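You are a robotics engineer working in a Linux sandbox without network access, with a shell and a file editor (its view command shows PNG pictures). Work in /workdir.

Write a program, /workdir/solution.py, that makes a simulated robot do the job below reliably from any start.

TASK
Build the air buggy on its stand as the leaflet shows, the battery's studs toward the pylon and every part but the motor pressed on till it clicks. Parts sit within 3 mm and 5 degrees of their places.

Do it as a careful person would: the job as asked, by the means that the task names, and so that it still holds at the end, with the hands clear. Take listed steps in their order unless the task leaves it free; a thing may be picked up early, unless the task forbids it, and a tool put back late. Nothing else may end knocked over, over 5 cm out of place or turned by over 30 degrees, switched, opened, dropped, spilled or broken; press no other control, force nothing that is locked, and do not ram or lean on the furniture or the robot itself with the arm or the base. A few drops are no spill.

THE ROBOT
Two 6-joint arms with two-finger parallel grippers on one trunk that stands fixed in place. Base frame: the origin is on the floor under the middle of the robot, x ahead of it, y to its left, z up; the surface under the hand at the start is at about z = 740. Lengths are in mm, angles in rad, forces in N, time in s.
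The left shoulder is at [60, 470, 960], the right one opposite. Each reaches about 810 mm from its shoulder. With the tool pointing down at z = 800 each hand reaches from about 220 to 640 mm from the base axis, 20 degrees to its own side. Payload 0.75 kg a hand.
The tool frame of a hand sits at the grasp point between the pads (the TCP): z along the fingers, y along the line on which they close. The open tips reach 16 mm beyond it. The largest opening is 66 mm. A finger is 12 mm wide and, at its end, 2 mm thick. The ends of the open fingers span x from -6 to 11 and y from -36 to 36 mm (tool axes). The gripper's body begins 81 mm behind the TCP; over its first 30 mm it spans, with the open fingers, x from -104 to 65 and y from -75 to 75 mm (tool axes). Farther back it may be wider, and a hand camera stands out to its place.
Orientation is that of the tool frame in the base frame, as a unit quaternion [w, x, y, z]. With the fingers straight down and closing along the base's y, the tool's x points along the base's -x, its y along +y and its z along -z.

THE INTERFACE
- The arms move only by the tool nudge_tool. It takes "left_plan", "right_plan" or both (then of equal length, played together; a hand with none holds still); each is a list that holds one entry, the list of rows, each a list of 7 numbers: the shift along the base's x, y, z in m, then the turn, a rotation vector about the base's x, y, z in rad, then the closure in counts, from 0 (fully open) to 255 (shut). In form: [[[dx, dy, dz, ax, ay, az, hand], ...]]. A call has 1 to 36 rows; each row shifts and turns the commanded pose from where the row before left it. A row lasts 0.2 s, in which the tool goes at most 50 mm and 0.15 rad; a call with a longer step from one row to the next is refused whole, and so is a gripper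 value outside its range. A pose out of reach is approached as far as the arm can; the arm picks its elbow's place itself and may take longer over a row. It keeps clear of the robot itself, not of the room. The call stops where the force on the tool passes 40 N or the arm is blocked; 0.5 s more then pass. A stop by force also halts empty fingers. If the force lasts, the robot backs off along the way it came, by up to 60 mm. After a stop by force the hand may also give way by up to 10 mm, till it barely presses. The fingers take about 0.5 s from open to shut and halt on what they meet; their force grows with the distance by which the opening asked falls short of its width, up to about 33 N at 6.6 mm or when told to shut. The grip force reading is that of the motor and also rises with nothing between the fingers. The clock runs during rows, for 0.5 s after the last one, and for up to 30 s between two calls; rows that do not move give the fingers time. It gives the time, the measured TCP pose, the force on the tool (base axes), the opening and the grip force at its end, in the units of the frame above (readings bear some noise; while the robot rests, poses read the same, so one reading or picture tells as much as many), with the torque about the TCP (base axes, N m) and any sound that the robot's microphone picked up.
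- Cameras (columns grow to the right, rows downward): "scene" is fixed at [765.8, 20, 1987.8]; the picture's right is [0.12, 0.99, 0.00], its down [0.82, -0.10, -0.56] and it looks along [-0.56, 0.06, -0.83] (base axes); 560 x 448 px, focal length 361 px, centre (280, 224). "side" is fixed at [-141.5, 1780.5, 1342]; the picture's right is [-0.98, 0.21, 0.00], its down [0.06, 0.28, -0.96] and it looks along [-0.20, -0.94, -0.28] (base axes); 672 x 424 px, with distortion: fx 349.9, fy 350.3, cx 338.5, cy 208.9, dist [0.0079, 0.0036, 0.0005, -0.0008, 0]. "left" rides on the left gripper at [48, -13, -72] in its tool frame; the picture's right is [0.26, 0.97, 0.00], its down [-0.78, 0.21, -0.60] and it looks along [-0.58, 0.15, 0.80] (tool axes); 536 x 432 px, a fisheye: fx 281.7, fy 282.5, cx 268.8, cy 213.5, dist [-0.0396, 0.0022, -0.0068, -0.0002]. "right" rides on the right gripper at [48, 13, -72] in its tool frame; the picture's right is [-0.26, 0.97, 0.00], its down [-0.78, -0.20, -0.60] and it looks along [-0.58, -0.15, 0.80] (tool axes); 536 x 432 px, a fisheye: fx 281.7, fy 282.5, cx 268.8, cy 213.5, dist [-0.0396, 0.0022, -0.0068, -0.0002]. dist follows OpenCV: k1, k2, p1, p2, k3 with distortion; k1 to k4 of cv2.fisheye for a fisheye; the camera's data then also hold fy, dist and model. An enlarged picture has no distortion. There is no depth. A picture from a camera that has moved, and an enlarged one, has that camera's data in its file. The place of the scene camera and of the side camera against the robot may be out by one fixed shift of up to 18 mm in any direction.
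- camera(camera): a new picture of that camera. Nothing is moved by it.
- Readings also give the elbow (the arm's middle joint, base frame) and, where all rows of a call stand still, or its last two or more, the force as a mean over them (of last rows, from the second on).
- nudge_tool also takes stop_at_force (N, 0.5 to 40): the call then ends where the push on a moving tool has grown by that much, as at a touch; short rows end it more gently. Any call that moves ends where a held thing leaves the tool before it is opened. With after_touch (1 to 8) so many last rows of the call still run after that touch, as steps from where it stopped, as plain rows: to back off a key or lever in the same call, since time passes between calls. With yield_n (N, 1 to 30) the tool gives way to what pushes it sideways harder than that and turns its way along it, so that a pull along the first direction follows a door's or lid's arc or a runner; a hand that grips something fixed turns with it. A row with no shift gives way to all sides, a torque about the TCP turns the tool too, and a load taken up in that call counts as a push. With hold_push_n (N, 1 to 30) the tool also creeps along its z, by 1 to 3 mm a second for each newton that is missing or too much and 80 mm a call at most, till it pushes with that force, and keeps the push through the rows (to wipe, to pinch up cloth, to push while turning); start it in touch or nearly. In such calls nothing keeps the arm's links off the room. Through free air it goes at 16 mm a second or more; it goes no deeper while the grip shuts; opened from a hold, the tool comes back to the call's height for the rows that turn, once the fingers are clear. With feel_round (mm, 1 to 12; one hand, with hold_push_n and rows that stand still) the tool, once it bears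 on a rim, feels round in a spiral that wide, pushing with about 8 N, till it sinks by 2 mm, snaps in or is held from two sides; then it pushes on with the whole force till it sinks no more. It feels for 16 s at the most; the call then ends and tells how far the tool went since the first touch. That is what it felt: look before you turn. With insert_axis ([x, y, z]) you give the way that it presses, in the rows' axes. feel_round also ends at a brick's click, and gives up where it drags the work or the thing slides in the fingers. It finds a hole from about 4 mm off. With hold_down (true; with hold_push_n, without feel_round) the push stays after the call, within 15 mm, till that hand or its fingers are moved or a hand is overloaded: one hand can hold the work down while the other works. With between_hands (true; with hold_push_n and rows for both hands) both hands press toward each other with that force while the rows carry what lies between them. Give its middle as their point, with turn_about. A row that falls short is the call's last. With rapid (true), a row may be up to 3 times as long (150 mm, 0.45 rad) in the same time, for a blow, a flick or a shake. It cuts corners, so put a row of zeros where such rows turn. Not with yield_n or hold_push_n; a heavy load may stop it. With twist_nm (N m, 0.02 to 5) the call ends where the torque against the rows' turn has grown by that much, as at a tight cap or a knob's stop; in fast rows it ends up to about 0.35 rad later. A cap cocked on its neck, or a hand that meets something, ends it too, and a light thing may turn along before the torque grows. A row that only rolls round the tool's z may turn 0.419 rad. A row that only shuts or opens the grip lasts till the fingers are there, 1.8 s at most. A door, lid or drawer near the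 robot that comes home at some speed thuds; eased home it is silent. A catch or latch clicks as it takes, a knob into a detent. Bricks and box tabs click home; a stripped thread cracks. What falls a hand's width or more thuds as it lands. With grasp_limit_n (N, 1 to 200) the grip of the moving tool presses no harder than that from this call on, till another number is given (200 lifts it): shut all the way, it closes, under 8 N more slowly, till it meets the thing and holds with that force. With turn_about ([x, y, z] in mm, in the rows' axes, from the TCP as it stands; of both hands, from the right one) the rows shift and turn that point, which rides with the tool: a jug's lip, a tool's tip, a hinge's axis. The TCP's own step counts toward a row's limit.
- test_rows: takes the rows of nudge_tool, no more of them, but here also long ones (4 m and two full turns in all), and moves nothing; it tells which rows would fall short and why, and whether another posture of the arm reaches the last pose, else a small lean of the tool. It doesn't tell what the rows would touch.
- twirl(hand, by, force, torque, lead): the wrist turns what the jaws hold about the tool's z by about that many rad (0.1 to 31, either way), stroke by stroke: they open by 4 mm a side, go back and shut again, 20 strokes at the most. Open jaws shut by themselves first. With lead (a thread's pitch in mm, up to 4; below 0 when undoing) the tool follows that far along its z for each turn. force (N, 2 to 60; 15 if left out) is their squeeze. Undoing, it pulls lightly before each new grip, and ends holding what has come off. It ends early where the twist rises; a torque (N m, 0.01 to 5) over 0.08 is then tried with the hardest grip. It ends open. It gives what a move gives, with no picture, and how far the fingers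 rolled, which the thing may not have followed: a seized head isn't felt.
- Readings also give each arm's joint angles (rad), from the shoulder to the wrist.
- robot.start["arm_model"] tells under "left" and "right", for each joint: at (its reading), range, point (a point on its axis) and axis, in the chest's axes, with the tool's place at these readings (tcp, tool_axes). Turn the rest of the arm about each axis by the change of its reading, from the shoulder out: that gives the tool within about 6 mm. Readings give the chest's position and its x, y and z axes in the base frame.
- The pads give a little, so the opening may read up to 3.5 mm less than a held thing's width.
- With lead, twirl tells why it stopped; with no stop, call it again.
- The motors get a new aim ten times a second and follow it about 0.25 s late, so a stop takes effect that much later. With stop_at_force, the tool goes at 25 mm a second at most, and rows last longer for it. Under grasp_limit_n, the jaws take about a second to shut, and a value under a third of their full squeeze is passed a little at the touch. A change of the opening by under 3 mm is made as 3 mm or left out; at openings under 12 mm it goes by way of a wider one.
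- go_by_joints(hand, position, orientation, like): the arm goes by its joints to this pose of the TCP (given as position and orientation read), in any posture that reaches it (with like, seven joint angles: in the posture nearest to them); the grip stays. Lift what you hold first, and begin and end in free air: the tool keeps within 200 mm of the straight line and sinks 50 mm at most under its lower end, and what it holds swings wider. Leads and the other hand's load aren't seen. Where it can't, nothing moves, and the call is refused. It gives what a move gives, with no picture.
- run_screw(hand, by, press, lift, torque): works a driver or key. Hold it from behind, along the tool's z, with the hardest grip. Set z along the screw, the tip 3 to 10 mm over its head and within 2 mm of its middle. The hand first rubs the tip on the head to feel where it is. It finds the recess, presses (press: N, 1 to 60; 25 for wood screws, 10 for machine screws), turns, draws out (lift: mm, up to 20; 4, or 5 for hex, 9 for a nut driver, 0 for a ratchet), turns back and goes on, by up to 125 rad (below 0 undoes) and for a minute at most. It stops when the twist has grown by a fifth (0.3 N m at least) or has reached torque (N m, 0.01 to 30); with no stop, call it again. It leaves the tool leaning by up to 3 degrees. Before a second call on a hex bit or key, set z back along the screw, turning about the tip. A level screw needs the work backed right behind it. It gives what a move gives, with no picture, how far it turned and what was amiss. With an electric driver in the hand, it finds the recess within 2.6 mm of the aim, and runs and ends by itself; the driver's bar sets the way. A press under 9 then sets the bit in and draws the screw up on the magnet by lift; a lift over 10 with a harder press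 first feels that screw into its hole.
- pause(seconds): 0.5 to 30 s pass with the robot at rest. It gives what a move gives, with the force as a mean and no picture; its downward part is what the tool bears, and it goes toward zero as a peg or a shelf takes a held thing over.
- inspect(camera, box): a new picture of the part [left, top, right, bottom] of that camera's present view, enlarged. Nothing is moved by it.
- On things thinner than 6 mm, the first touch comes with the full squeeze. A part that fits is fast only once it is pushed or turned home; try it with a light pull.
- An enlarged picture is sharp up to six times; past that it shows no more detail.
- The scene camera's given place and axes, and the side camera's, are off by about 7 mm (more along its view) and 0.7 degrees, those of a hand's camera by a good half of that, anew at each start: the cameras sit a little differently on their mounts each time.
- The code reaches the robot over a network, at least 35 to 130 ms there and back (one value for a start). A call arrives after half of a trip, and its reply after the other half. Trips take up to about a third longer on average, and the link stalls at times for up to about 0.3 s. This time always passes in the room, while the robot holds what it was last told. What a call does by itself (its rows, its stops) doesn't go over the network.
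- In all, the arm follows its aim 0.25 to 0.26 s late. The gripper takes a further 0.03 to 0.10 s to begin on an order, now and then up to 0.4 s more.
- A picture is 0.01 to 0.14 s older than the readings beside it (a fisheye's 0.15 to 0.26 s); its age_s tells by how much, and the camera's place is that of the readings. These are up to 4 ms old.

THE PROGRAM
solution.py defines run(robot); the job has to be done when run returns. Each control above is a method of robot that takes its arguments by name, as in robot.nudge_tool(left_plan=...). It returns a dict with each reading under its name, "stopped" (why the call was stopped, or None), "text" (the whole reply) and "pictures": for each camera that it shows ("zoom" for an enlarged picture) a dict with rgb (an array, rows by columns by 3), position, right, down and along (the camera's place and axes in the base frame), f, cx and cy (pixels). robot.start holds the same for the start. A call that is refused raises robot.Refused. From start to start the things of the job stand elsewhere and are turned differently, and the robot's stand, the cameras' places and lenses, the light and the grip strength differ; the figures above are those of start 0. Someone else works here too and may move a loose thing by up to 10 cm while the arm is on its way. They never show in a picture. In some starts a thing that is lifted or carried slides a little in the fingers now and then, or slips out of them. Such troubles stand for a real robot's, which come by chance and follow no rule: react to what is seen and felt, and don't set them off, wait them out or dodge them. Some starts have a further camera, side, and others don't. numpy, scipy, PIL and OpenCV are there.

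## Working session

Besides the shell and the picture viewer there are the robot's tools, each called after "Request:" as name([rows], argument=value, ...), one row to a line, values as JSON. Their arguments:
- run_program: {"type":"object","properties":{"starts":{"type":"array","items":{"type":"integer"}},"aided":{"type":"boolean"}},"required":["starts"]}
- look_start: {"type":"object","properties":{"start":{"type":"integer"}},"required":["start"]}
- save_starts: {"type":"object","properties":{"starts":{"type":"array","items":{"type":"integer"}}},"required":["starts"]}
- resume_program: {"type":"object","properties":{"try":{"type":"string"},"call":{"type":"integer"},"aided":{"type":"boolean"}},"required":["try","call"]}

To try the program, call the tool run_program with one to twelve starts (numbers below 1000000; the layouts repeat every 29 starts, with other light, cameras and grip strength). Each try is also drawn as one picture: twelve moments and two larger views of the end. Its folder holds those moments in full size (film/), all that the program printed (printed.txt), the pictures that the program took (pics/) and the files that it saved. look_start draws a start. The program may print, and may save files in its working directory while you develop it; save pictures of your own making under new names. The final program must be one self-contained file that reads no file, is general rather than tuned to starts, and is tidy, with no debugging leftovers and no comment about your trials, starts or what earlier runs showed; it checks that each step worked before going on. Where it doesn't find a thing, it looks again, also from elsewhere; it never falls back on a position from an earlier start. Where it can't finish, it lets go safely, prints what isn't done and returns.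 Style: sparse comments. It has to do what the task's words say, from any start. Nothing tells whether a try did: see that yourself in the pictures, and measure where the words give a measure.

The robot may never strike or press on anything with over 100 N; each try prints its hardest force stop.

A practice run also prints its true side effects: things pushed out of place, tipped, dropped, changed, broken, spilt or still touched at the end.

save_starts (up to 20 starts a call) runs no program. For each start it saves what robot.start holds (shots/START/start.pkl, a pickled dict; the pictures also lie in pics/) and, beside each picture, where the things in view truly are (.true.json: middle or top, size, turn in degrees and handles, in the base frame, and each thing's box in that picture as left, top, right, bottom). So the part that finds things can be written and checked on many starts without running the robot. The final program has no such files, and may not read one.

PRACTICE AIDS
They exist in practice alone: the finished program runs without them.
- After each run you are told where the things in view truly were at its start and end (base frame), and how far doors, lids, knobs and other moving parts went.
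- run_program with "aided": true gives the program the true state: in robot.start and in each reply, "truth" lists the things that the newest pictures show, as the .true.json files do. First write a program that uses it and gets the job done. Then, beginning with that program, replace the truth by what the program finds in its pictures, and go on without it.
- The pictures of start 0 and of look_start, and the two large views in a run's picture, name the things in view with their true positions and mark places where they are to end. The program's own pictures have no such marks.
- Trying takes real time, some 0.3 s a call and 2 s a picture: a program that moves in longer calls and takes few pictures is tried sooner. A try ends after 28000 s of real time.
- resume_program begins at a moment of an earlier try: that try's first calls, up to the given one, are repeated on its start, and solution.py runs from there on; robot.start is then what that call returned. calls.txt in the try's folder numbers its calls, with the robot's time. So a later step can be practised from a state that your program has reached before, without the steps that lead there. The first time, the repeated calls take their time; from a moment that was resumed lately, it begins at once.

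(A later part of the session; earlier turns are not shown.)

```bash
cd /workdir/dev; cat h_job.py
```

```text
# ---------------------------------------------------------------- handling the parts

def alike(a, b, shift, tilt):
    step = gap(a, b)
    return size(step[:3]) < shift and size(step[3:]) < tilt * DEG


class Builder(Bench):

    def seats(self, kind):
        taken = [part.at[:3, 3] for part in self.mounted if part.kind is kind]
        return [seat for seat in kind.seats if all(size(seat[:3, 3] - t) > 10 for t in taken)]

    def free_spots(self, spots, radius):
        room = Shape([lathe([(radius, 0), (radius, 30)], sides=12, plain=True)])
        return [s for s in carry(self.stand, spots) if clearance([(room, pose(s))], self.things(), 15) >= 15]

    def clearings(self, kind):
        """A few free spots on the mat, those within both arms' reach first."""
        spots = self.free_spots(corners((-115, -90), range(-150, 200, 25), [MAT]), kind.shape.radius)
        return sorted(spots, key=lambda s: max(size(s - arm.base) for arm in self.arms))[:5:2]

    def steadying(self, arm, kind, seat):
        """How the arm can hold the work: by the board, in line with a wheel's push, or else by the cab."""
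        if kind is WHEEL:
            line = (inverse(self.stand) @ seat)[1, 3]
            spots = self.free_spots(corners((-125, -95, 100), line + np.arange(-90, 91, 30), [MAT]), 5)
            costs = ((carry(inverse(self.stand), spots)[:, 1] - line) / 45) ** 2
        else:
            spots, costs = [carry(self.chassis, BEACON.seats[0][:3, 3])], [0]
        return Bearing(arm, spots, costs, self.floor, self.obstacles())

    def plan(self, kind, holder, onward=True):
        """The part, and the first move on its way to a seat; or None.

        Where no chain of grips leads there, or none is asked for, the part is to be let go as nearly upright as can be.
        """
        parts = [self.held[holder]] if holder else [part for part in self.loose if part.kind is kind]
        starts = [holder.tool @ p.at if holder else p.at for p in parts]
        held = holder and (holder, inverse(parts[0].at), holder.width + 1, (max(0, size(parts[0].slid) - 4) / 1.2) ** 2)
        helpers = {}

        def hindrance(arm, tool, width, start, seat):
            way = 0 if seat is None else seat[:3, :3] @ kind.way
            if seat is not None and min(abs(width - site[2]) for site in kind.sites) > 2:
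                return np.inf
            least = (0.8 if seat is None else 0.1) - 0.8 * bool(holder)
            cost = crowding(tool, width + (7 if seat is None else 2.5), self.obstacles(parts[start]), least, way)
            cost += 4 * sum(name == arm.name and alike(tool, failed, 12, 20) for name, failed in self.shunned)
            if seat is not None and kind.steady and np.isfinite(cost):
                cost += (max(0, abs(np.cross(tool[:3, 3] - arm.base, way)[2]) - 460) / 22) ** 2
                key = arm, round(seat[1, 3])
                if key not in helpers:
                    helpers[key] = self.steadying(arm.partner, kind, seat)
                cost += helpers[key].beside(balls(arm, tool, width + 8))[0]
            return cost

        seats, spots, best = [self.chassis @ seat for seat in self.seats(kind)], self.clearings(kind), (np.inf, None)
        stable = [r for r in rests(kind) if np.abs(kind.twins[:, :3, :3] @ r[2, :3]).max() > 0.95
                  and (kind not in (SWITCH, BEACON) or abs(r[2, 2]) < 0.5)]
        for lying, enough in (([], 11), ([r for r in stable if uprightness(kind, r) > 0.95], 30), (stable, np.inf)) if onward else ():
            stops = [raised(yaw @ rest, spot) for spot in spots for rest in lying for yaw in YAWS[::2]]
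            best = min(best, first_move(self.arms, kind, grips(kind, lying is stable), starts, stops, seats, np.zeros(len(seats)),
                                        self.floor, hindrance, held), key=lambda o: o[0])
            if best[0] < enough:
                note('plan', kind.name, float(best[0]))  #dev
                return parts[best[1][0]], *best[1][1:5], 'seat' if best[1][5] else 'rest'
        leaning = grounded(kind, tumbles(kind)[:700, :3, :3])
        tolls = np.tile([20 * np.arccos(min(uprightness(kind, at), 1)) for at in leaning], len(spots[:2]))
        _, move = first_move(self.arms, kind, grips(kind, True), starts, [], [raised(at, spot) for spot in spots[:2] for at in leaning], tolls,
                             self.floor, lambda *hold: hindrance(*hold[:4], None), held)
        return move and (parts[move[0]], *move[1:5], 'fall')

    # ------------------------------------------------------------ looking

    def refit(self, picture, kind, at, doubt, screens, still=False):
        """The part's pose as the picture shows it near the given one, or None."""
        if not picture:
            return None
        guesses = at @ turns(Y, 36)[np.arange(-6, 6)] if kind is PROPELLER else at
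        fit = Fit(picture, kind.shape, screens, least=2 * kind.shape.radius)
        score, found = best_fit(fit, guesses, doubt, 4 if kind is PROPELLER else 24, 0.6, still)
        note('part', kind.name, score, gap(at, found) / [1, 1, 1, DEG, DEG, DEG])  #dev
        return found if score > 0.48 else None

    def see_loose(self, arm, part):
        """Brings the part's pose up to date, and tells whether it lay about as thought."""
        before, picture, screens = part.at, arm.photograph(part.points(), 10), self.things(part) + self.hands()
        at = self.refit(picture, part.kind, before, spread((3, 3, 1.5), (2.2, 2.2, 4)), screens)
        if at is None:
            self.lose(part)
        part.at = at
        if part.kind is WHEEL:
            part.read_hub(picture, at, screens)
        return alike(before, part.at, 6, 8)

    def see_held(self, arm):
        """Brings the held part's pose up to date, and tells whether it lay about as thought."""
        part = self.held[arm]
        picture, before = arm.photograph(carry(arm.tool, part.points()), 9), part.at
        pivot = lever(arm.tool @ pose(PAD), carry(arm.tool, before[:3, 3]))
        doubt = pivot @ spread((2, 0.5, 2), (1.5, 6, 1.5)) @ pivot.T
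        screens = [(a.fingers(False), a.tool) for a in self.arms] + self.things()
        at = self.refit(picture, part.kind, arm.tool @ before, doubt, screens, part.seen) if arm.width > 3 else None
        if at is None:
            part.unseen += 1
            raise Trouble(f'the {part.kind.name} is not in the fingers as it should be')
        part.at, part.seen, part.unseen = inverse(arm.tool) @ at, True, 0
        part.slid = part.slid + carry(part.at @ inverse(before), PAD) - PAD
        if part.kind is WHEEL:
            part.read_hub(picture, at, screens)
        return alike(before, part.at, 2.5, 4)

    def see_buggy(self, arm, near):
        points = carry(self.chassis, self.buggy.at)
        picture = arm.photograph(points[size(points - near) < 85], 3)
        doubt = spread((2, 2, 0.7), (0.7, 0.5, 1.5))
        score, at = best_fit(Fit(picture, self.buggy, self.hands()), self.chassis, doubt, 12, 0.42) if picture else (0, None)
        note('buggy', score, picture and gap(self.stand, at) / [1, 1, 1, DEG, DEG, DEG])  #dev
        self.in_doubt = score < 0.34
        if self.in_doubt:
            raise Trouble('the buggy is not where it was')
        self.chassis = at

    def check_seat(self, arm, part, rest):
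        """Makes sure that the part sits in its place on the rest of the buggy, now that the hand is off it."""
        kind, middle = part.kind, carry(self.chassis, part.middle())
        for viewer in itertools.chain([arm], self.views(middle, 215, 3)):
            with contextlib.suppress(Trouble):
                self.see_buggy(viewer, middle)
                place = self.chassis @ part.at
                picture = viewer.photograph(carry(self.chassis, part.points()), 9)
                at = self.refit(picture, kind, place, spread(1.5, 2.5), [(rest, self.chassis), *self.hands()])
                if at is not None and size(gap(at, place)[:3]) < 2.5 and size((at - place)[:3, :3] @ kind.way) < 6 * DEG:
                    return
        self.mounted.remove(part)
        self.buggy, self.lost_at = rest, middle
        raise Trouble(f'the {kind.name} does not sit in its place')

    # ------------------------------------------------------------ taking and setting down

    def way_out(self, kind, at):
        """The direction in which a part in this pose comes free of the buggy."""
        for seat in self.seats(kind):
            off = inverse(self.chassis @ seat) @ at
            if size(off[:3, 3] + kind.way * kind.travel / 2) < kind.travel / 2 + 2 and off[:3, :3] @ kind.way @ kind.way > 0.9:
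                return -(self.chassis @ seat)[:3, :3] @ kind.way
        ways = [Z, *(unit(yaw[:3, 0] + rise * Z) for rise in (1, 0.15) for yaw in YAWS[::3])]
        rooms = [sum(max(0, clearance([(kind.shape, raised(at, d * way))], [(self.buggy, self.chassis)], 1.5)) for d in (4, 8, 12, 16, 24))
                 for way in ways]
        return ways[np.argmax(np.array(rooms) > max(rooms) - 1.6)]

    def pick(self, part, arm, tool, width):
        grip = inverse(part.at) @ tool
        self.park(arm.partner)
        arm.grip(width + 24)
        self.travel(arm, raised(tool, 40 * retreat(tool)))
        if not self.see_loose(arm, part):
            return
        arm.grip(width + 8)
        tool = part.at @ grip
        arm.slide(raised(tool, 14 * retreat(tool)))
        arm.settle(raised(tool, 14 * retreat(tool)), across=1.2, along=3, way=retreat(tool))
        arm.slide(raised(tool, 1.5 * retreat(tool)), 3)
        arm.settle(tool, across=0.7, along=0.8, tries=7)
        arm.grip(0)
        note('shut', arm.width, width, arm.miss(tool, PAD) / [1, 1, 1, DEG, DEG, DEG])  #dev
        if abs(arm.width + 1.3 - width) > 2.7:
            part.sure = False
            arm.grip(max(width, arm.width) + 8)
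            raise Trouble(f'the fingers missed the {part.kind.name}')
        self.loose.remove(part)
        free = raised(arm.tool, 14 * self.way_out(part.kind, part.at))
        part.at, self.held[arm] = inverse(arm.tool) @ part.at, part
        part.slid, part.seen, part.unseen = np.zeros(3), False, 0
        arm.slide(free, 3)
        arm.slide(raised(free, 12 * Z))
        self.see_held(arm)

    def let_go(self, arm, way=0):
        self.held[arm] = None
        arm.grip(arm.width + 6.5)
        self.withdraw(arm, way)

    def withdraw(self, arm, way=0):
        clear = raised(arm.tool, 12 * retreat(arm.tool, way))
        arm.slide(clear, 4)
        arm.slide(raised(clear, 28 * retreat(clear)))

    def set_down(self, arm, place, steady):
        """Sets the held part on the mat. One that may fall over, or that wasn't recognised, has to be found afresh."""
        part = self.held[arm]
        self.travel(arm, raised(place @ inverse(part.at), 14 * Z))
        if steady and not self.see_held(arm):
            return
        goal = place @ inverse(part.at)
        arm.slide(raised(goal, 2.5 * Z), 3)
        arm.settle(raised(goal, -0.8 * steady * Z), across=2, along=0.5, tries=4)
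        note('down', arm.miss(goal, PAD) / [1, 1, 1, DEG, DEG, DEG], arm.force)  #dev
        part.at = raised(place, (arm.tool @ part.at - place)[:3, 3] * [1, 1, 0])
        if steady:
            self.loose.append(part)
        else:
            self.lost_at = part.middle()
        self.let_go(arm)

    def drag(self, part):
        """Draws a part that no grip can get at into the open, with the shut fingertips on top of it."""
        shape, others = part.kind.shape, self.things(part)
        grid = part.middle() + corners(*[np.arange(-24, 25, 4)] * 2, np.arange(30, -30, -0.5))
        inside = (shape.distance(carry(inverse(part.at), grid)) < 0).reshape(169, -1)
        tops = grid.reshape(169, -1, 3)[np.arange(169), inside.argmax(1)][inside.any(1)]
        tops = [top for top in tops if top[2] > np.median(tops[:, 2]) - 1]
        tops = sorted(tops, key=lambda top: size(top - part.middle()) / 3 - min(self.room_at(top, part), 10))[:4]

        def openness(step):
            rooms = [clearance([(shape, raised(part.at, s * step + Z))], others, 25) for s in (0.2, 0.5, 1)]
            there = part.middle() + step
            return rooms[2] + 10 * min(0.5, *rooms) - min(size(there - arm.base) for arm in self.arms) / 30 - abs(self.level(there) - self.level(tops[0]))

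        step = max((40 * yaw[:3, 0] for yaw in YAWS), key=openness)
        options = [(*Bearing(arm, tops, np.arange(len(tops)) / 2, self.floor, self.obstacles(part)).beside(
            balls(arm.partner, arm.partner.home, OPEN)), arm) for arm in self.arms]
        _, tool, arm = min(options, key=lambda o: o[0])
        note('drag', part.kind.name, step, tool is not None and tool[:3, 3] - part.middle())  #dev
        self.park(arm.partner)
        self.steady(arm, tool, 4)
        for _ in range(16):
            left = step[:2] - (arm.tool - tool)[:2, 3]
            if size(left) < 5:
                break
            arm.bear(5 * np.r_[unit(left), -0.9], TIP, tool)
            note('dragging', (arm.tool - tool)[:3, 3], arm.force)  #dev
        self.loose.remove(part)
        self.lost_at = part.middle() + step
        self.lift_off(arm)

    # ------------------------------------------------------------ pressing on

    def steady(self, arm, tool, force):
        """Bears down with the shut fingertips on what lies under them at the tool pose."""
        if tool is None:
            raise Trouble(f'the {arm.name} hand has no room to hold the work')
        arm.grip(0)
        other = balls(arm.partner, arm.partner.tool, arm.partner.width)
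        above = [raised(tool, 6 * Z + back * retreat(tool)) for back in (25, 15, 6)]
        self.travel(arm, max(above, key=lambda t: min(8, apart(balls(arm, t, 0), other))))
        arm.slide(raised(tool, 6 * Z), 5)
        arm.settle(raised(tool, 3 * Z), TIP, across=1, along=1.5)
        arm.settle(raised(tool, -1 * Z), TIP, across=2, along=1, tries=2)
        for share in (0.3, 1):
            arm.bear(-share * force * Z, TIP, tool)
        note('steady', arm.name, np.arccos(-tool[2, 2]) / DEG, arm.miss(tool, TIP) / [1, 1, 1, DEG, DEG, DEG], arm.force)  #dev

    def lift_off(self, arm):
        arm.bear(0 * Z, TIP, arm.tool)
        self.withdraw(arm)

    def aim(self, arm, seat, short=0):
        """The tool pose that has the held part so many mm short of the seat."""
        part = self.held[arm]
        return self.chassis @ seat @ pose(-short * part.kind.way) @ inverse(part.at)

    def push_home(self, arm, seat):
        """Creeps into the lead-in and then presses harder and harder. Tells whether the part went home."""
        part, kind, clicks = self.held[arm], self.held[arm].kind, arm.clicks
        way, goal, depths = (self.chassis @ seat)[:3, :3] @ kind.way, self.aim(arm, seat), kind.shape.points @ kind.way
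        nose, tail = carry(part.at, np.outer((depths.max(), depths.min()), kind.way))
        # Beyond the stand's ends, a push from above leans toward its middle, so that the buggy doesn't tip.
        lean = 0 if kind.steady or abs(seat[1, 3]) < 45 else -0.22 * np.sign(seat[1, 3]) * self.chassis[:3, 1]

        def short():
            return arm.miss(goal, nose)[:3] @ way

        def state():  #dev
            miss = arm.miss(goal, nose)  #dev
            return miss[:3] @ way, miss[:3] - (miss[:3] @ way) * way, miss[3:] / DEG, arm.force  #dev

        stalls = 0
        try:
            for _ in range(40):
                before, aside = short(), size(np.cross(arm.miss(goal, nose)[:3], way))
                if stalls == 4 or before < (1 if kind is MOTOR else kind.travel - 3):
                    break
                waiting = aside > 0.6 and kind.travel < before < kind.travel + 2
                arm.correct(raised(goal, -way * (before - (0.2 if waiting else 1.5))), nose, way, 1)
                note('in', *state())  #dev
                stalls = stalls + 1 if before - short() < 0.3 and not waiting else 0
            if short() > kind.travel + 1.5:
                return False
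            for force in (2, 3) if kind is MOTOR else (4, 7, 10, 13, 16, 18, 20, 22, 25, 28):
                if kind is WHEEL:
                    # A wheel's push is kept from lifting the chassis, and turns with it as far as the stand lets it.
                    down = np.clip(0.12 * force - 1.2 * arm.miss(goal, nose)[2], 0, 6)
                    yaw = 2 * DEG * np.sign(seat[0, 3] * seat[1, 3]) + gap(self.chassis, self.stand)[5]
                    arm.bear(force * way - down * Z, tail, shifted(goal, np.r_[0, 0, 0, yaw * Z] * (short() < kind.travel - 2)))
                else:
                    arm.bear(force * (way + lean), tail, goal)
                note('bear', force, *state())  #dev
                if arm.clicks > clicks or short() < -9 or short() > 3.5 and force > 15:
                    break
        except Stopped:
            pass
        with contextlib.suppress(Stopped):
            arm.bear(0 * way, nose, goal)
        note('seated', arm.clicks - clicks, *state())  #dev
        return short() < 1.5 if kind is MOTOR else arm.clicks > clicks

    def mount(self, arm, place):
        part, kind, helper = self.held[arm], self.held[arm].kind, arm.partner
        seat, way = inverse(self.chassis) @ place, place[:3, :3] @ kind.way
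        self.park(helper)
        self.travel(arm, raised(self.aim(arm, seat, kind.travel + (18 if kind in (CAB, CLAMP) else 9)), 6 * Z * (kind.way[2] == 0)))
        self.see_buggy(arm, place[:3, 3])
        if not self.see_held(arm):
            return
        arm.slide(self.aim(arm, seat, kind.travel + 4.5), 3)
        if kind.steady:
            self.steady(helper, self.steadying(helper, kind, place).beside(balls(arm, self.aim(arm, seat), arm.width + 8))[1], kind.steady)
        self.see_buggy(arm, place[:3, 3])
        home, rest = self.see_held(arm) and self.push_home(arm, seat), self.buggy
        if home:
            part.at = seat
            self.mounted.append(part)
            self.buggy = joined([(CHASSIS.shape, pose())] + [p.body() for p in self.mounted])
            self.let_go(arm, way)
        else:
            part.sure = False
            arm.slide(raised(arm.tool, way * (arm.miss(self.aim(arm, seat, kind.travel + 9), PAD)[:3] @ way)), 2)
        if kind.steady:
            self.lift_off(helper)
        if not home:
            raise Trouble(f'the {kind.name} did not go home')
        self.check_seat(arm, part, rest)

    # ------------------------------------------------------------ the job

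    def recover(self):
        """Brings both hands clear after a mishap, and finds out what they still hold."""
        for arm in self.arms:
            with contextlib.suppress(Trouble):
                arm.bear(0 * Z, TIP, arm.tool)
                if self.held[arm] and arm.width < 3:
                    self.held[arm], self.lost_at = None, arm.tool[:3, 3]
                if clearance([(shape, arm.tool @ at) for shape, at in [(arm.fingers(), pose()), *self.load(arm)]], self.obstacles(), 8) < 8:
                    if self.held[arm]:
                        arm.slide(raised(arm.tool, 14 * self.way_out(self.held[arm].kind, arm.tool @ self.held[arm].at)), 3)
                    self.withdraw(arm)

    def take_stock(self, kind):
        """Clears up what is in doubt before a part of the kind is picked."""
        if self.lost_at is not None or not any(part.kind is kind for part in self.loose):
            self.review()
            self.search(self.stand[:3, 3] if self.lost_at is None else self.lost_at)
            self.lost_at = None
        for part in [part for part in self.loose if part.kind is kind and not part.sure]:
            self.examine(part)

    def step(self, kind):
        """Takes a part one move further. Tells whether there is one to move."""
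        holder = next((arm for arm in self.arms if self.held[arm]), None)
        if self.in_doubt:
            self.review()
        if not holder:
            self.take_stock(kind)
            if not any(part.kind is kind for part in self.loose):
                return False
        move = self.plan(kind, holder, not holder or self.held[holder].unseen < 2)
        if not move:
            if holder:
                raise Trouble(f'there is no way to put the {kind.name} down')
            self.drag(next(part for part in self.loose if part.kind is kind))
            return True
        part, arm, tool, width, place, end = move
        note('do', arm.name[0] + ('P' if not holder else end[0].upper()) + str(round(np.arccos(-(place @ inverse(part.at) if holder else tool)[2, 2]) / DEG)))  #dev
        attempt = arm.name, place @ inverse(part.at) if holder else tool
        try:
            if not holder:
                self.pick(part, arm, tool, width)
            elif end == 'seat':
                self.mount(arm, place)
            else:
                self.set_down(arm, place, end == 'rest')
        except Trouble:
            self.shunned.append(attempt)
            raise
        return True

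    def fit(self, kind):
        count, mishaps = len(self.mounted), 0
        for _ in range(60):
            try:
                if not self.step(kind):
                    break
            except Trouble as trouble:
                note('TROUBLE', trouble)  #dev
                mishaps += 1
                self.recover()
                if mishaps > 9 and len(self.mounted) == count:
                    raise
            if len(self.mounted) > count:
                return
        raise Trouble(f'the {kind.name} ' + ('is not to be seen' if kind in self.missing() else 'does not get to its place'))

    def prepare(self):
        if self.stand is not None: return  #dev
        for arm in self.arms:
            arm.jump(arm.home)
        self.calibrate()
        for a in self.arms: note(a.name, a.offsets * 1e3, a.base, a.mount[:3, 3], a.sag * 1e3)  #dev
        note(self.chassis[:3, 3], turn_of(self.chassis[:3, :3]) / DEG)  #dev
        self.survey()
        note('missing', [k.name for k in self.missing()])  #dev
        if self.missing():
            self.search(self.stand[:3, 3])

    def finish(self):
        for arm in self.arms * 2:
            with contextlib.suppress(Trouble):
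                move = self.held[arm] and self.plan(self.held[arm].kind, arm, False)
                if move:
                    self.set_down(arm, move[4], False)
                self.park(arm)


def run(robot):
    builder = Builder(robot)
    try:
        builder.prepare()
        for kind in LEAFLET:
            if builder.mounted and LEAFLET.count(kind) == sum(p.kind is kind for p in builder.mounted): continue  #dev
            checkpoint(builder, kind.name)  #dev
            builder.fit(kind)
        note('DONE')  #dev
    except Trouble as trouble:
        note('GAVE UP', trouble)  #dev
        print(f'Stopped because {trouble}. Not fitted:', ', '.join(kind.name for kind in LEAFLET[len(builder.mounted):]))
    builder.finish()
```

```bash
cd /workdir/dev; cat g_scene.py
```

```text
# ---------------------------------------------------------------- knowing where things are

COLOURS = {  # hue in degrees, saturation and value: from, to
    'green': (75, 135, 0.2, 1, 0.2, 1), 'wood': (15, 55, 0.15, 0.7, 0.3, 1), 'purple': (250, 300, 0.25, 1, 0.2, 1),
    'teal': (135, 180, 0.3, 1, 0.25, 1), 'red': (-20, 14, 0.45, 1, 0.17, 1), 'white': (-60, 300, 0, 0.22, 0.6, 1),
    'blue': (200, 240, 0.3, 1, 0.2, 1), 'yellow': (42, 66, 0.45, 1, 0.4, 1), 'orange': (14, 42, 0.6, 1, 0.45, 1)}
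GROUND = Shape([block(600, 600, (-50, 0), True)])
FLIPS = np.array([pose(rotation=r) for r in Rotation.create_group('O').as_matrix()])


def tinted(picture, colour):
    hue, saturation, value = cv2.split(cv2.cvtColor(picture.smooth / 255, cv2.COLOR_RGB2HSV))
    limits = COLOURS[colour]
    hue = (hue + 60) % 360 - 60
    return np.all([(c >= a) & (c <= b) for c, a, b in zip((hue, saturation, value), limits[::2], limits[1::2])], 0).astype(np.uint8)


def blobs(picture, colour, height, screens, anywhere=False):
    """Where the patches of the colour lie, on the mat or anywhere, taken at the given height; the largest first."""
    field = np.full(picture.limit[::-1], anywhere, np.uint8)
    green = cv2.findNonZero(cv2.erode(tinted(picture, 'green'), np.ones((7, 7))))
    if green is not None:
        cv2.fillConvexPoly(field, cv2.convexHull(green), 1)
    for shape, at in screens:
        for solid in shape.solids:
            points = carry(inverse(picture.camera) @ at, solid.points)
            if points[:, 2].min() > 2:
                outline = cv2.convexHull(picture.project(points).clip(-2e4, 2e4).astype(np.int32))
                cv2.fillConvexPoly(field, outline, 0)
                cv2.polylines(field, [outline], True, 0, 5)
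    mask = cv2.morphologyEx(tinted(picture, colour) & field, cv2.MORPH_CLOSE, np.ones((7, 7)))
    _, _, stats, _ = cv2.connectedComponentsWithStats(cv2.morphologyEx(mask, cv2.MORPH_OPEN, np.ones((2, 2))))
    eye, found = picture.camera[:3, 3], []
    for (left, top, wide, high, area) in sorted(stats[1:].tolist(), key=lambda s: -s[4]):
        ray = picture.camera[:3, :3] @ picture.ray(np.array([left + wide / 2, top + high / 2]))
        distance = (height - eye[2]) / min(ray[2], -1e-3)
        if ray[2] < -0.4 and (120 if colour == 'white' else 20) < area * (distance / picture.f) ** 2 < (4000 if anywhere else np.inf):
            found.append(eye + distance * ray)
    return found


@functools.cache
def tumbles(kind):
    """Attitudes spread over all that the part can take, without their twins."""
    rotations = Rotation.random(3000, random_state=0).as_matrix()
    return np.array([pose(rotation=r) for r in rotations if np.trace(r @ kind.twins[:, :3, :3], axis1=1, axis2=2).argmax() == 0])


def best_fit(fit, guesses, doubt, tries, good, still=False):
    """The score and the pose of the best fit. A wider search counts only where it does clearly better."""
    best = fit.best(guesses, doubt / 16, 3)[:2] if still else (-1, None)
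    for widen, more in ((1, 1), (16, 5)):
        found = fit.best(guesses, widen * doubt, more * tries, 6 + more)[:2]
        best = found if found[0] > best[0] + 0.07 else best
        if best[0] > good:
            break
    return best


class Part:
    """A part, and whether it is sure which way round it lies. In a hand, its pose is in the tool frame."""

    def __init__(self, kind, at, sure=False):
        self.kind, self.at, self.sure = kind, at, sure
        self.slid, self.seen, self.unseen = np.zeros(3), False, 0

    def body(self):
        return self.kind.shape, self.at

    def points(self):
        return carry(self.at, self.kind.shape.points)

    def middle(self):
        return carry(self.at, self.kind.shape.middle)

    def read_hub(self, picture, at, screens):
        """Turns a wheel round, and is then sure of it, if its hub in the pose `at` plainly shows a hole or none."""
        eye = carry(inverse(at), picture.camera[:3, 3])
        face = np.sign(eye[0])
        hub = carry(at, np.vstack([ring(r, face * 6.5, axis=0, sides=16) for r in (0.7, 1.4, 2, 2.6)]))
        pixels = picture.project(carry(inverse(picture.camera), hub)).astype(np.float32)
        hidden = any(shape.hides(carry(inverse(there), hub), (inverse(there) @ picture.camera)[:3, 3]).any() for shape, there in screens)
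        if not hidden and abs(unit(eye - face * 6.5 * X)[0]) > 0.4 and picture.inside(pixels).all():
            dark, light = np.percentile(cv2.remap(picture.smooth[..., 0], pixels[None], None, cv2.INTER_LINEAR), (8, 92))
            note('hub', face, dark, light, dark / light, unit(eye - face * 6.5 * X)[0], self.sure)  #dev
            if not 0.65 < dark / light < 0.8:
                self.at, self.sure = self.at @ spin(Z * np.pi * ((dark / light < 0.7) != (face < 0))), True


class Bench:
    """The arms, and what is known of the buggy and of the parts round it."""

    def __init__(self, robot):
        self.arms = [Arm(robot, name) for name in ('left', 'right')]
        for arm in self.arms:
            arm.partner = self.arms[arm is self.arms[0]]
        self.chassis = self.stand = self.lost_at = None
        self.in_doubt = False
        self.buggy, self.mounted, self.loose, self.holders, self.shunned = CHASSIS.shape, [], [], [], []
        self.held = {arm: None for arm in self.arms}
        self.floor = 765

    def things(self, but=None):
        buggy = [] if self.chassis is None else [(self.buggy, self.chassis)]
        return buggy + self.holders + [part.body() for part in self.loose if part is not but]

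    def obstacles(self, but=None):
        return [(GROUND, pose([450, 0, self.floor])) if self.stand is None else (ROOM, self.stand), *self.things(but)]

    def load(self, arm):
        return [self.held[arm].body()] if self.held[arm] else []

    def hands(self):
        return [(shape, arm.tool @ at) for arm in self.arms for shape, at in [(arm.fingers(False), pose()), *self.load(arm)]]

    def travel(self, arm, goal):
        other = arm.partner
        if arm.lost:
            arm.jump(arm.tool)
        arm.follow(route(arm, goal, self.load(arm), self.obstacles(), balls(other, other.tool, other.width), self.floor))

    def park(self, arm):
        if size(gap(arm.tool, arm.home)[:3]) > 40:
            self.travel(arm, arm.home)

    def view(self, target, distance, arm=None, bias=lambda q, sight: 0):
        """Brings the camera of a free hand to see the target past the fingers, and returns that arm."""
        options = []
        for a in [arm] if arm else [a for a in self.arms if not self.held[a]]:
            sight = ATTITUDES[:, :3, :3] @ unit(np.array([-0.3, -0.08 * SIDE[a.name], 0.95]))
            tools = raised(ATTITUDES, target - distance * sight - ATTITUDES[:, :3, :3] @ a.mount[:3, 3])
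            q = np.nan_to_num(a.joints(tools))
            cost = strain(a, tools) + ((sight[:, 2] + 0.9).clip(0) / 0.12) ** 2 + bias(q, sight) + (0 if arm else 0.15 * size(q - a.q) ** 2)
            cost[sight[:, 2] > -0.55] = np.inf
            options += [(cost[k], a, tools[k]) for k in np.argsort(cost)[:60] if np.isfinite(cost[k])]
        roomy = (o for o in sorted(options, key=lambda o: o[0]) if clearance([(hand(OPEN), o[2])], self.obstacles(), 30) >= 30)
        for _, a, tool in itertools.islice(roomy, 3):
            with contextlib.suppress(Blocked):
                self.park(a.partner)
                a.grip(OPEN)
                self.travel(a, tool)
                a.send([a.aim])
                return a
        return None

    def views(self, target, distance, count, bias=lambda sight: 0):
        """Yields arms whose cameras see the target from one side after another."""
        sights = []

        def cost(_, sight):
            return bias(sight) + sum(12 * np.exp(-size(sight - s) ** 2 / 0.4) for s in sights)

        for _ in range(count):
            arm = self.view(target, distance, bias=cost) or self.view(target, distance + 90, bias=cost)
            if arm:
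                sights.append(unit(target - arm.camera[:3, 3]))
                yield arm

    # ------------------------------------------------------------ the chassis and the calibration

    def find_chassis(self):
        for target in ((450, -20), (450, 110), (450, -150), (540, -20), (350, -20), (450, 240), (450, -280)):
            arm = self.view(np.r_[target, self.floor], 340)
            wide = arm and arm.photograph([np.r_[target, self.floor]], 230)
            for spot in blobs(wide, 'wood', self.floor - MAT, self.hands())[:3] if wide else ():
                picture = arm.photograph([spot], 125)
                if picture:
                    guesses = raised(turns(Z, 60), spot)
                    score, at, _ = Fit(picture, self.buggy, self.hands()).best(guesses, spread(14, 3), 3, 8)
                    if score > 0.45:
                        return at
        raise Trouble('the chassis is not to be seen')

    def calibrate(self):
        """Finds the joints' offsets and the cameras' mounts from pictures of the chassis and of the fingers."""
        self.chassis = self.find_chassis()
        self.chassis = pose(self.chassis[:3, 3], turn(Z * np.arctan2(self.chassis[1, 0], self.chassis[0, 0])))
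        given, sights = [arm.mount for arm in self.arms], []
        for arm in self.arms:
            visited, fingers = [], []

            def novelty(q, _):
                return sum(5 * np.exp(-size((q - v) * [2, 2, 2, 1.5, 1.5, 0.6]) ** 2 / 1.5) for v in visited)

            for k in range(16):
                if len(visited) == 9:
                    break
                target = carry(self.chassis, [0, (-40, 40, 0)[k % 3], 0])
                if not any(self.view(target, d, arm, novelty) for d in (205 + 15 * (k % 4), 290, 350)):
                    continue
                points = carry(self.chassis, CHASSIS.shape.points)
                picture = arm.photograph(points, 20 if len(visited) < 4 else 6)
                doubt = spread(14, 3) if len(visited) < 4 else spread(4, 1.5)
                score, at, covariance = Fit(picture, CHASSIS.shape, self.hands()).best(self.chassis, doubt, 14)
                if score > 0.5:
                    visited.append(arm.q)
                    axes = np.kron(np.eye(2), arm.camera[:3, :3])
                    sights.append((arm, arm.q, inverse(arm.camera) @ at, axes.T @ covariance @ axes + spread(0.15, 0.1)))
                    self.adjust(sights, given)
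                    if len(visited) > 5 and len(fingers) < 2:
                        fingers += self.sight_fingers(arm)
            sights += fingers
            self.adjust(sights, given)
            if not fingers:
                raise Trouble(f'the {arm.name} camera cannot be calibrated')
        self.stand = self.chassis
        self.floor = self.stand[2, 3] + MAT

    def sight_fingers(self, arm):
        arm.grip(30)
        picture = arm.photograph(carry(arm.tool, TIP + corners(5, 17, (-16, 0))), 6)
        score, at, covariance = Fit(picture, hand(arm.width, False)).best(arm.tool, spread(1.5, 1.2), 24, 6)
        axes = np.kron(np.eye(2), arm.camera[:3, :3])
        return [(arm, None, inverse(arm.camera) @ at, axes.T @ covariance @ axes + spread(0.2, 0.3))] if score > 0.45 else []

    def adjust(self, sights, given):
        own = np.r_[np.array([1.5, 1, 1, 2.5, 2, 2.5]) * DEG, [0.7] * 3, [4] * 3, [0.7 * DEG] * 3]
        belief = 1 / np.r_[own, own, 100, 100, 30, 0.002, 0.002, 1] ** 2
        for _ in range(4):
            state = [np.r_[a.offsets, a.base - a.shoulder, gap(pose(), inverse(m) @ a.mount)] for a, m in zip(self.arms, given)]
            state = np.r_[state[0], state[1], 0, 0, 0, np.cross(Z, self.chassis[:3, 2])[:2], 0]
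            firm, pull = np.diag(belief), -belief * state
            for arm, q, seen, covariance in sights:
                slope, k = np.zeros((6, 36)), 15 * self.arms.index(arm)
                tool = pose() if q is None else arm.pose_at(q)
                camera = tool @ arm.mount
                at = camera @ seen
                slope[:, k + 9:k + 15] = lever(camera, at[:3, 3])
                if q is not None:
                    slope[:, k:k + 6] = jacobian(arm.base, q + arm.offsets, (arm.mount @ seen)[:3, 3])
                    slope[:3, k + 6:k + 9], slope[:, 30:] = np.eye(3), -np.eye(6)
                axes, miss = np.kron(np.eye(2), camera[:3, :3]), gap(at, pose() if q is None else self.chassis)
                weight = np.linalg.inv(axes @ covariance @ axes.T)
                weight /= 1 + miss @ weight @ miss / 40 * (_ > 1)
                firm, pull = firm + slope.T @ weight @ slope, pull + slope.T @ weight @ miss
            step = np.linalg.solve(firm, pull)
            self.chassis = shifted(self.chassis, step[30:])
            for arm, part in zip(self.arms, (step[:15], step[15:30])):
                arm.offsets, arm.base, arm.mount = arm.offsets + part[:6], arm.base + part[6:9], arm.mount @ shifted(pose(), part[9:])

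    # ------------------------------------------------------------ loose parts

    def level(self, spot):
        """The height of the mat or of the table under the spot."""
        return self.floor + (TABLE - MAT) * (BOARD.distance(np.r_[carry(inverse(self.stand), spot)[:2], MAT - 1][None])[0] > 0)

    def identify(self, arm, spot, kinds, fallen):
        """The score and the part that explain the thing at the spot best: laid out, at rest, or leaning on something."""
        picture = arm.photograph([spot], max(k.shape.radius for k in kinds) + (18 if fallen else 12))
        eye, screens, best = arm.camera[:3, 3], self.things() + self.hands(), (0, None)

        def sighted(height):
            return eye + np.multiply.outer((height - eye[2]) / (spot[2] - eye[2]), spot - eye)

        for stage, kind in itertools.product(range(3 if fallen else 1), kinds) if picture else ():
            if best[0] > (0.72 if fallen else 1):
                break
            riders, least, middle = [kind.holder] if kind.holder and not stage else [], 5 * kind.shape.radius, kind.shape.middle
            if stage < 2:
                guesses = raised(YAWS[:, None] @ (rests(kind) if stage else kind.stored[None]), self.level(spot) * Z).reshape(-1, 4, 4)
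                middles = guesses[:, :3, :3] @ middle + guesses[:, :3, 3]
                guesses, doubt = raised(guesses, sighted(middles[:, 2]) - middles), spread((6, 6, 1.5), (1.5, 1.5, 6))
            else:
                points = [p for p in sighted(self.floor + np.arange(-12, 90, 25)) if 0 < self.room_at(p) < kind.shape.radius]
                guesses = [raised(tumbles(kind), p - tumbles(kind)[:, :3, :3] @ middle) for p in points]
                doubt = spread(8, 9)
            if len(guesses):
                coarse = Fit(picture.halved() if stage else picture, kind.shape, screens, riders, least)
                at = coarse.best(guesses, doubt, 1, (6, 12, 40)[stage])[1]
                score, at = best_fit(Fit(picture, kind.shape, screens, riders, least), at, spread(1.5, 2.5), 8, 0.66)
                note('try', kind.name, stage, np.size(guesses) // 16, score, at[:3, 3], at[2, :3])  #dev
                best = max(best, (score, Part(kind, at, not stage)), key=lambda b: b[0])
        return best

    def room_at(self, point, but=None):
        return min(shape.distance(carry(inverse(at), [point]))[0] for shape, at in self.things(but))

    def missing(self):
        kinds = list(LEAFLET)
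        for part in [*self.mounted, *self.loose, *filter(None, self.held.values())]:
            kinds.remove(part.kind)
        return kinds

    def scan(self, arm, target, fallen):
        """Takes stock of the missing parts that show round the target."""
        wide = arm.photograph([target], 135)
        for colour in dict.fromkeys(k.colour for k in self.missing()) if wide else ():
            known = [p for p in [*self.loose, *(Part(p.kind, self.chassis @ p.at) for p in self.mounted)] if p.kind.colour == colour]
            screens = [p.body() for p in known] if fallen else self.things()
            for spot in blobs(wide, colour, self.floor + 15, screens + self.hands(), fallen)[:8]:
                kinds = [k for k in dict.fromkeys(self.missing()) if k.colour == colour]
                score, part = self.identify(arm, spot, kinds, fallen) if kinds else (0, None)
                if score > (0.52 if fallen else 0.58) and all(size(part.middle() - p.middle()) > 12 for p in known):
                    note('found', part.kind.name, score, part.at[:3, 3], part.at[2, :3])  #dev
                    if part.sure and part.kind.holder:
                        tilt = Rotation.align_vectors([Z], [part.at[:3, :3] @ part.kind.stored[2, :3]])[0].as_rotvec()
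                        self.holders.append((part.kind.holder, shifted(part.at, np.r_[0, 0, 0, tilt])))
                    part.sure &= not fallen and part.kind not in (WHEEL, BATTERY)
                    known.append(part)
                    self.loose.append(part)

    def examine(self, part):
        """Looks at a loose part from several sides, to settle which way round it lies."""
        kind, centre = part.kind, pose(part.kind.shape.middle)
        poses = [part.at] if kind is WHEEL else part.at @ centre @ FLIPS @ inverse(centre)
        options, looks = [(0.06 * (at[2, :3] @ kind.stored[2, :3] > 0.9), at) for at in poses], 0
        for arm in self.views(part.middle(), 215, 5, lambda sight: 30 * (kind is WHEEL) * (np.abs(sight @ part.at[:3, 0]) < 0.52)):
            picture, screens = arm.photograph(part.points(), 12), self.things(part) + self.hands()
            if picture:
                fit = Fit(picture, kind.shape, screens)
                fits = [fit.best(at, spread(3, 3), 12 if len(options) < 9 else 3, 2) for _, at in options]
                if max(f[0] for f in fits) > 0.45:
                    options = sorted(((merit + (score - 0.33) * fit.length(at) / (10 * kind.shape.radius), at)
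                                      for (merit, _), (score, at, _) in zip(options, fits)), key=lambda o: -o[0])
                    options, looks = [o for o in options if o[0] > options[0][0] - 0.25][:8], looks + 1
                    part.at, part.sure = options[0][1], kind is not WHEEL and looks == 3
                    note('examine', kind.name, np.array([o[0] for o in options]), part.at[:3, 3], part.at[2, :3])  #dev
                    if kind is WHEEL:
                        part.read_hub(picture, part.at, screens)
            if part.sure:
                return
        if looks < 2:
            self.lose(part)
        part.sure = True

    def lose(self, part):
        self.loose.remove(part)
        self.lost_at = part.middle()
        raise Trouble(f'the {part.kind.name} is not where it was')

    def survey(self):
        for target in carry(self.stand, [(x, y, MAT) for y in (210, -200) for x in (-60, 60)] + [(0, -130, MAT), (0, 130, MAT)]):
            for arm in self.views(target, 270, 1) if self.missing() else ():
                self.scan(arm, target, False)

    def review(self):
        """Finds the buggy afresh. If it has moved far, the board has taken everything along."""
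        for arm in self.views(self.chassis[:3, 3], 320, 4):
            picture = arm.photograph(carry(self.chassis, self.buggy.points), 40)
            doubt = spread((8, 8, 1), (0.6, 0.6, 3))
            score, at = best_fit(Fit(picture, self.buggy, self.hands()), self.chassis, doubt, 12, 0.5) if picture else (0, None)
            note('review', score, picture and gap(self.stand, at) / [1, 1, 1, DEG, DEG, DEG])  #dev
            if score > 0.4:
                self.chassis, self.in_doubt, step = at, False, gap(self.stand, at)
                if size(step[:2]) > 12:
                    move = shifted(self.stand, step * [1, 1, 0, 0, 0, 1]) @ inverse(self.stand)
                    self.stand, self.holders = move @ self.stand, [(shape, move @ there) for shape, there in self.holders]
                    for part in self.loose:
                        part.at = move @ part.at
                return
        raise Trouble('the buggy is not to be seen')

    def search(self, near):
        """Looks for missing parts, from all sides of the point and then ever farther from it."""
        near = np.r_[near[:2], self.floor]
        grid = sorted(carry(self.stand, corners((-230, -110, 0, 110), range(-420, 421, 140), [MAT])), key=lambda t: size(t - near))
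        for target, count in [(near, 3), *((t, 1) for t in grid), *((t, 3) for t in grid[:6])]:
            for arm in self.views(target, 270, count):
                self.scan(arm, target, True)
                if not self.missing():
                    return
```

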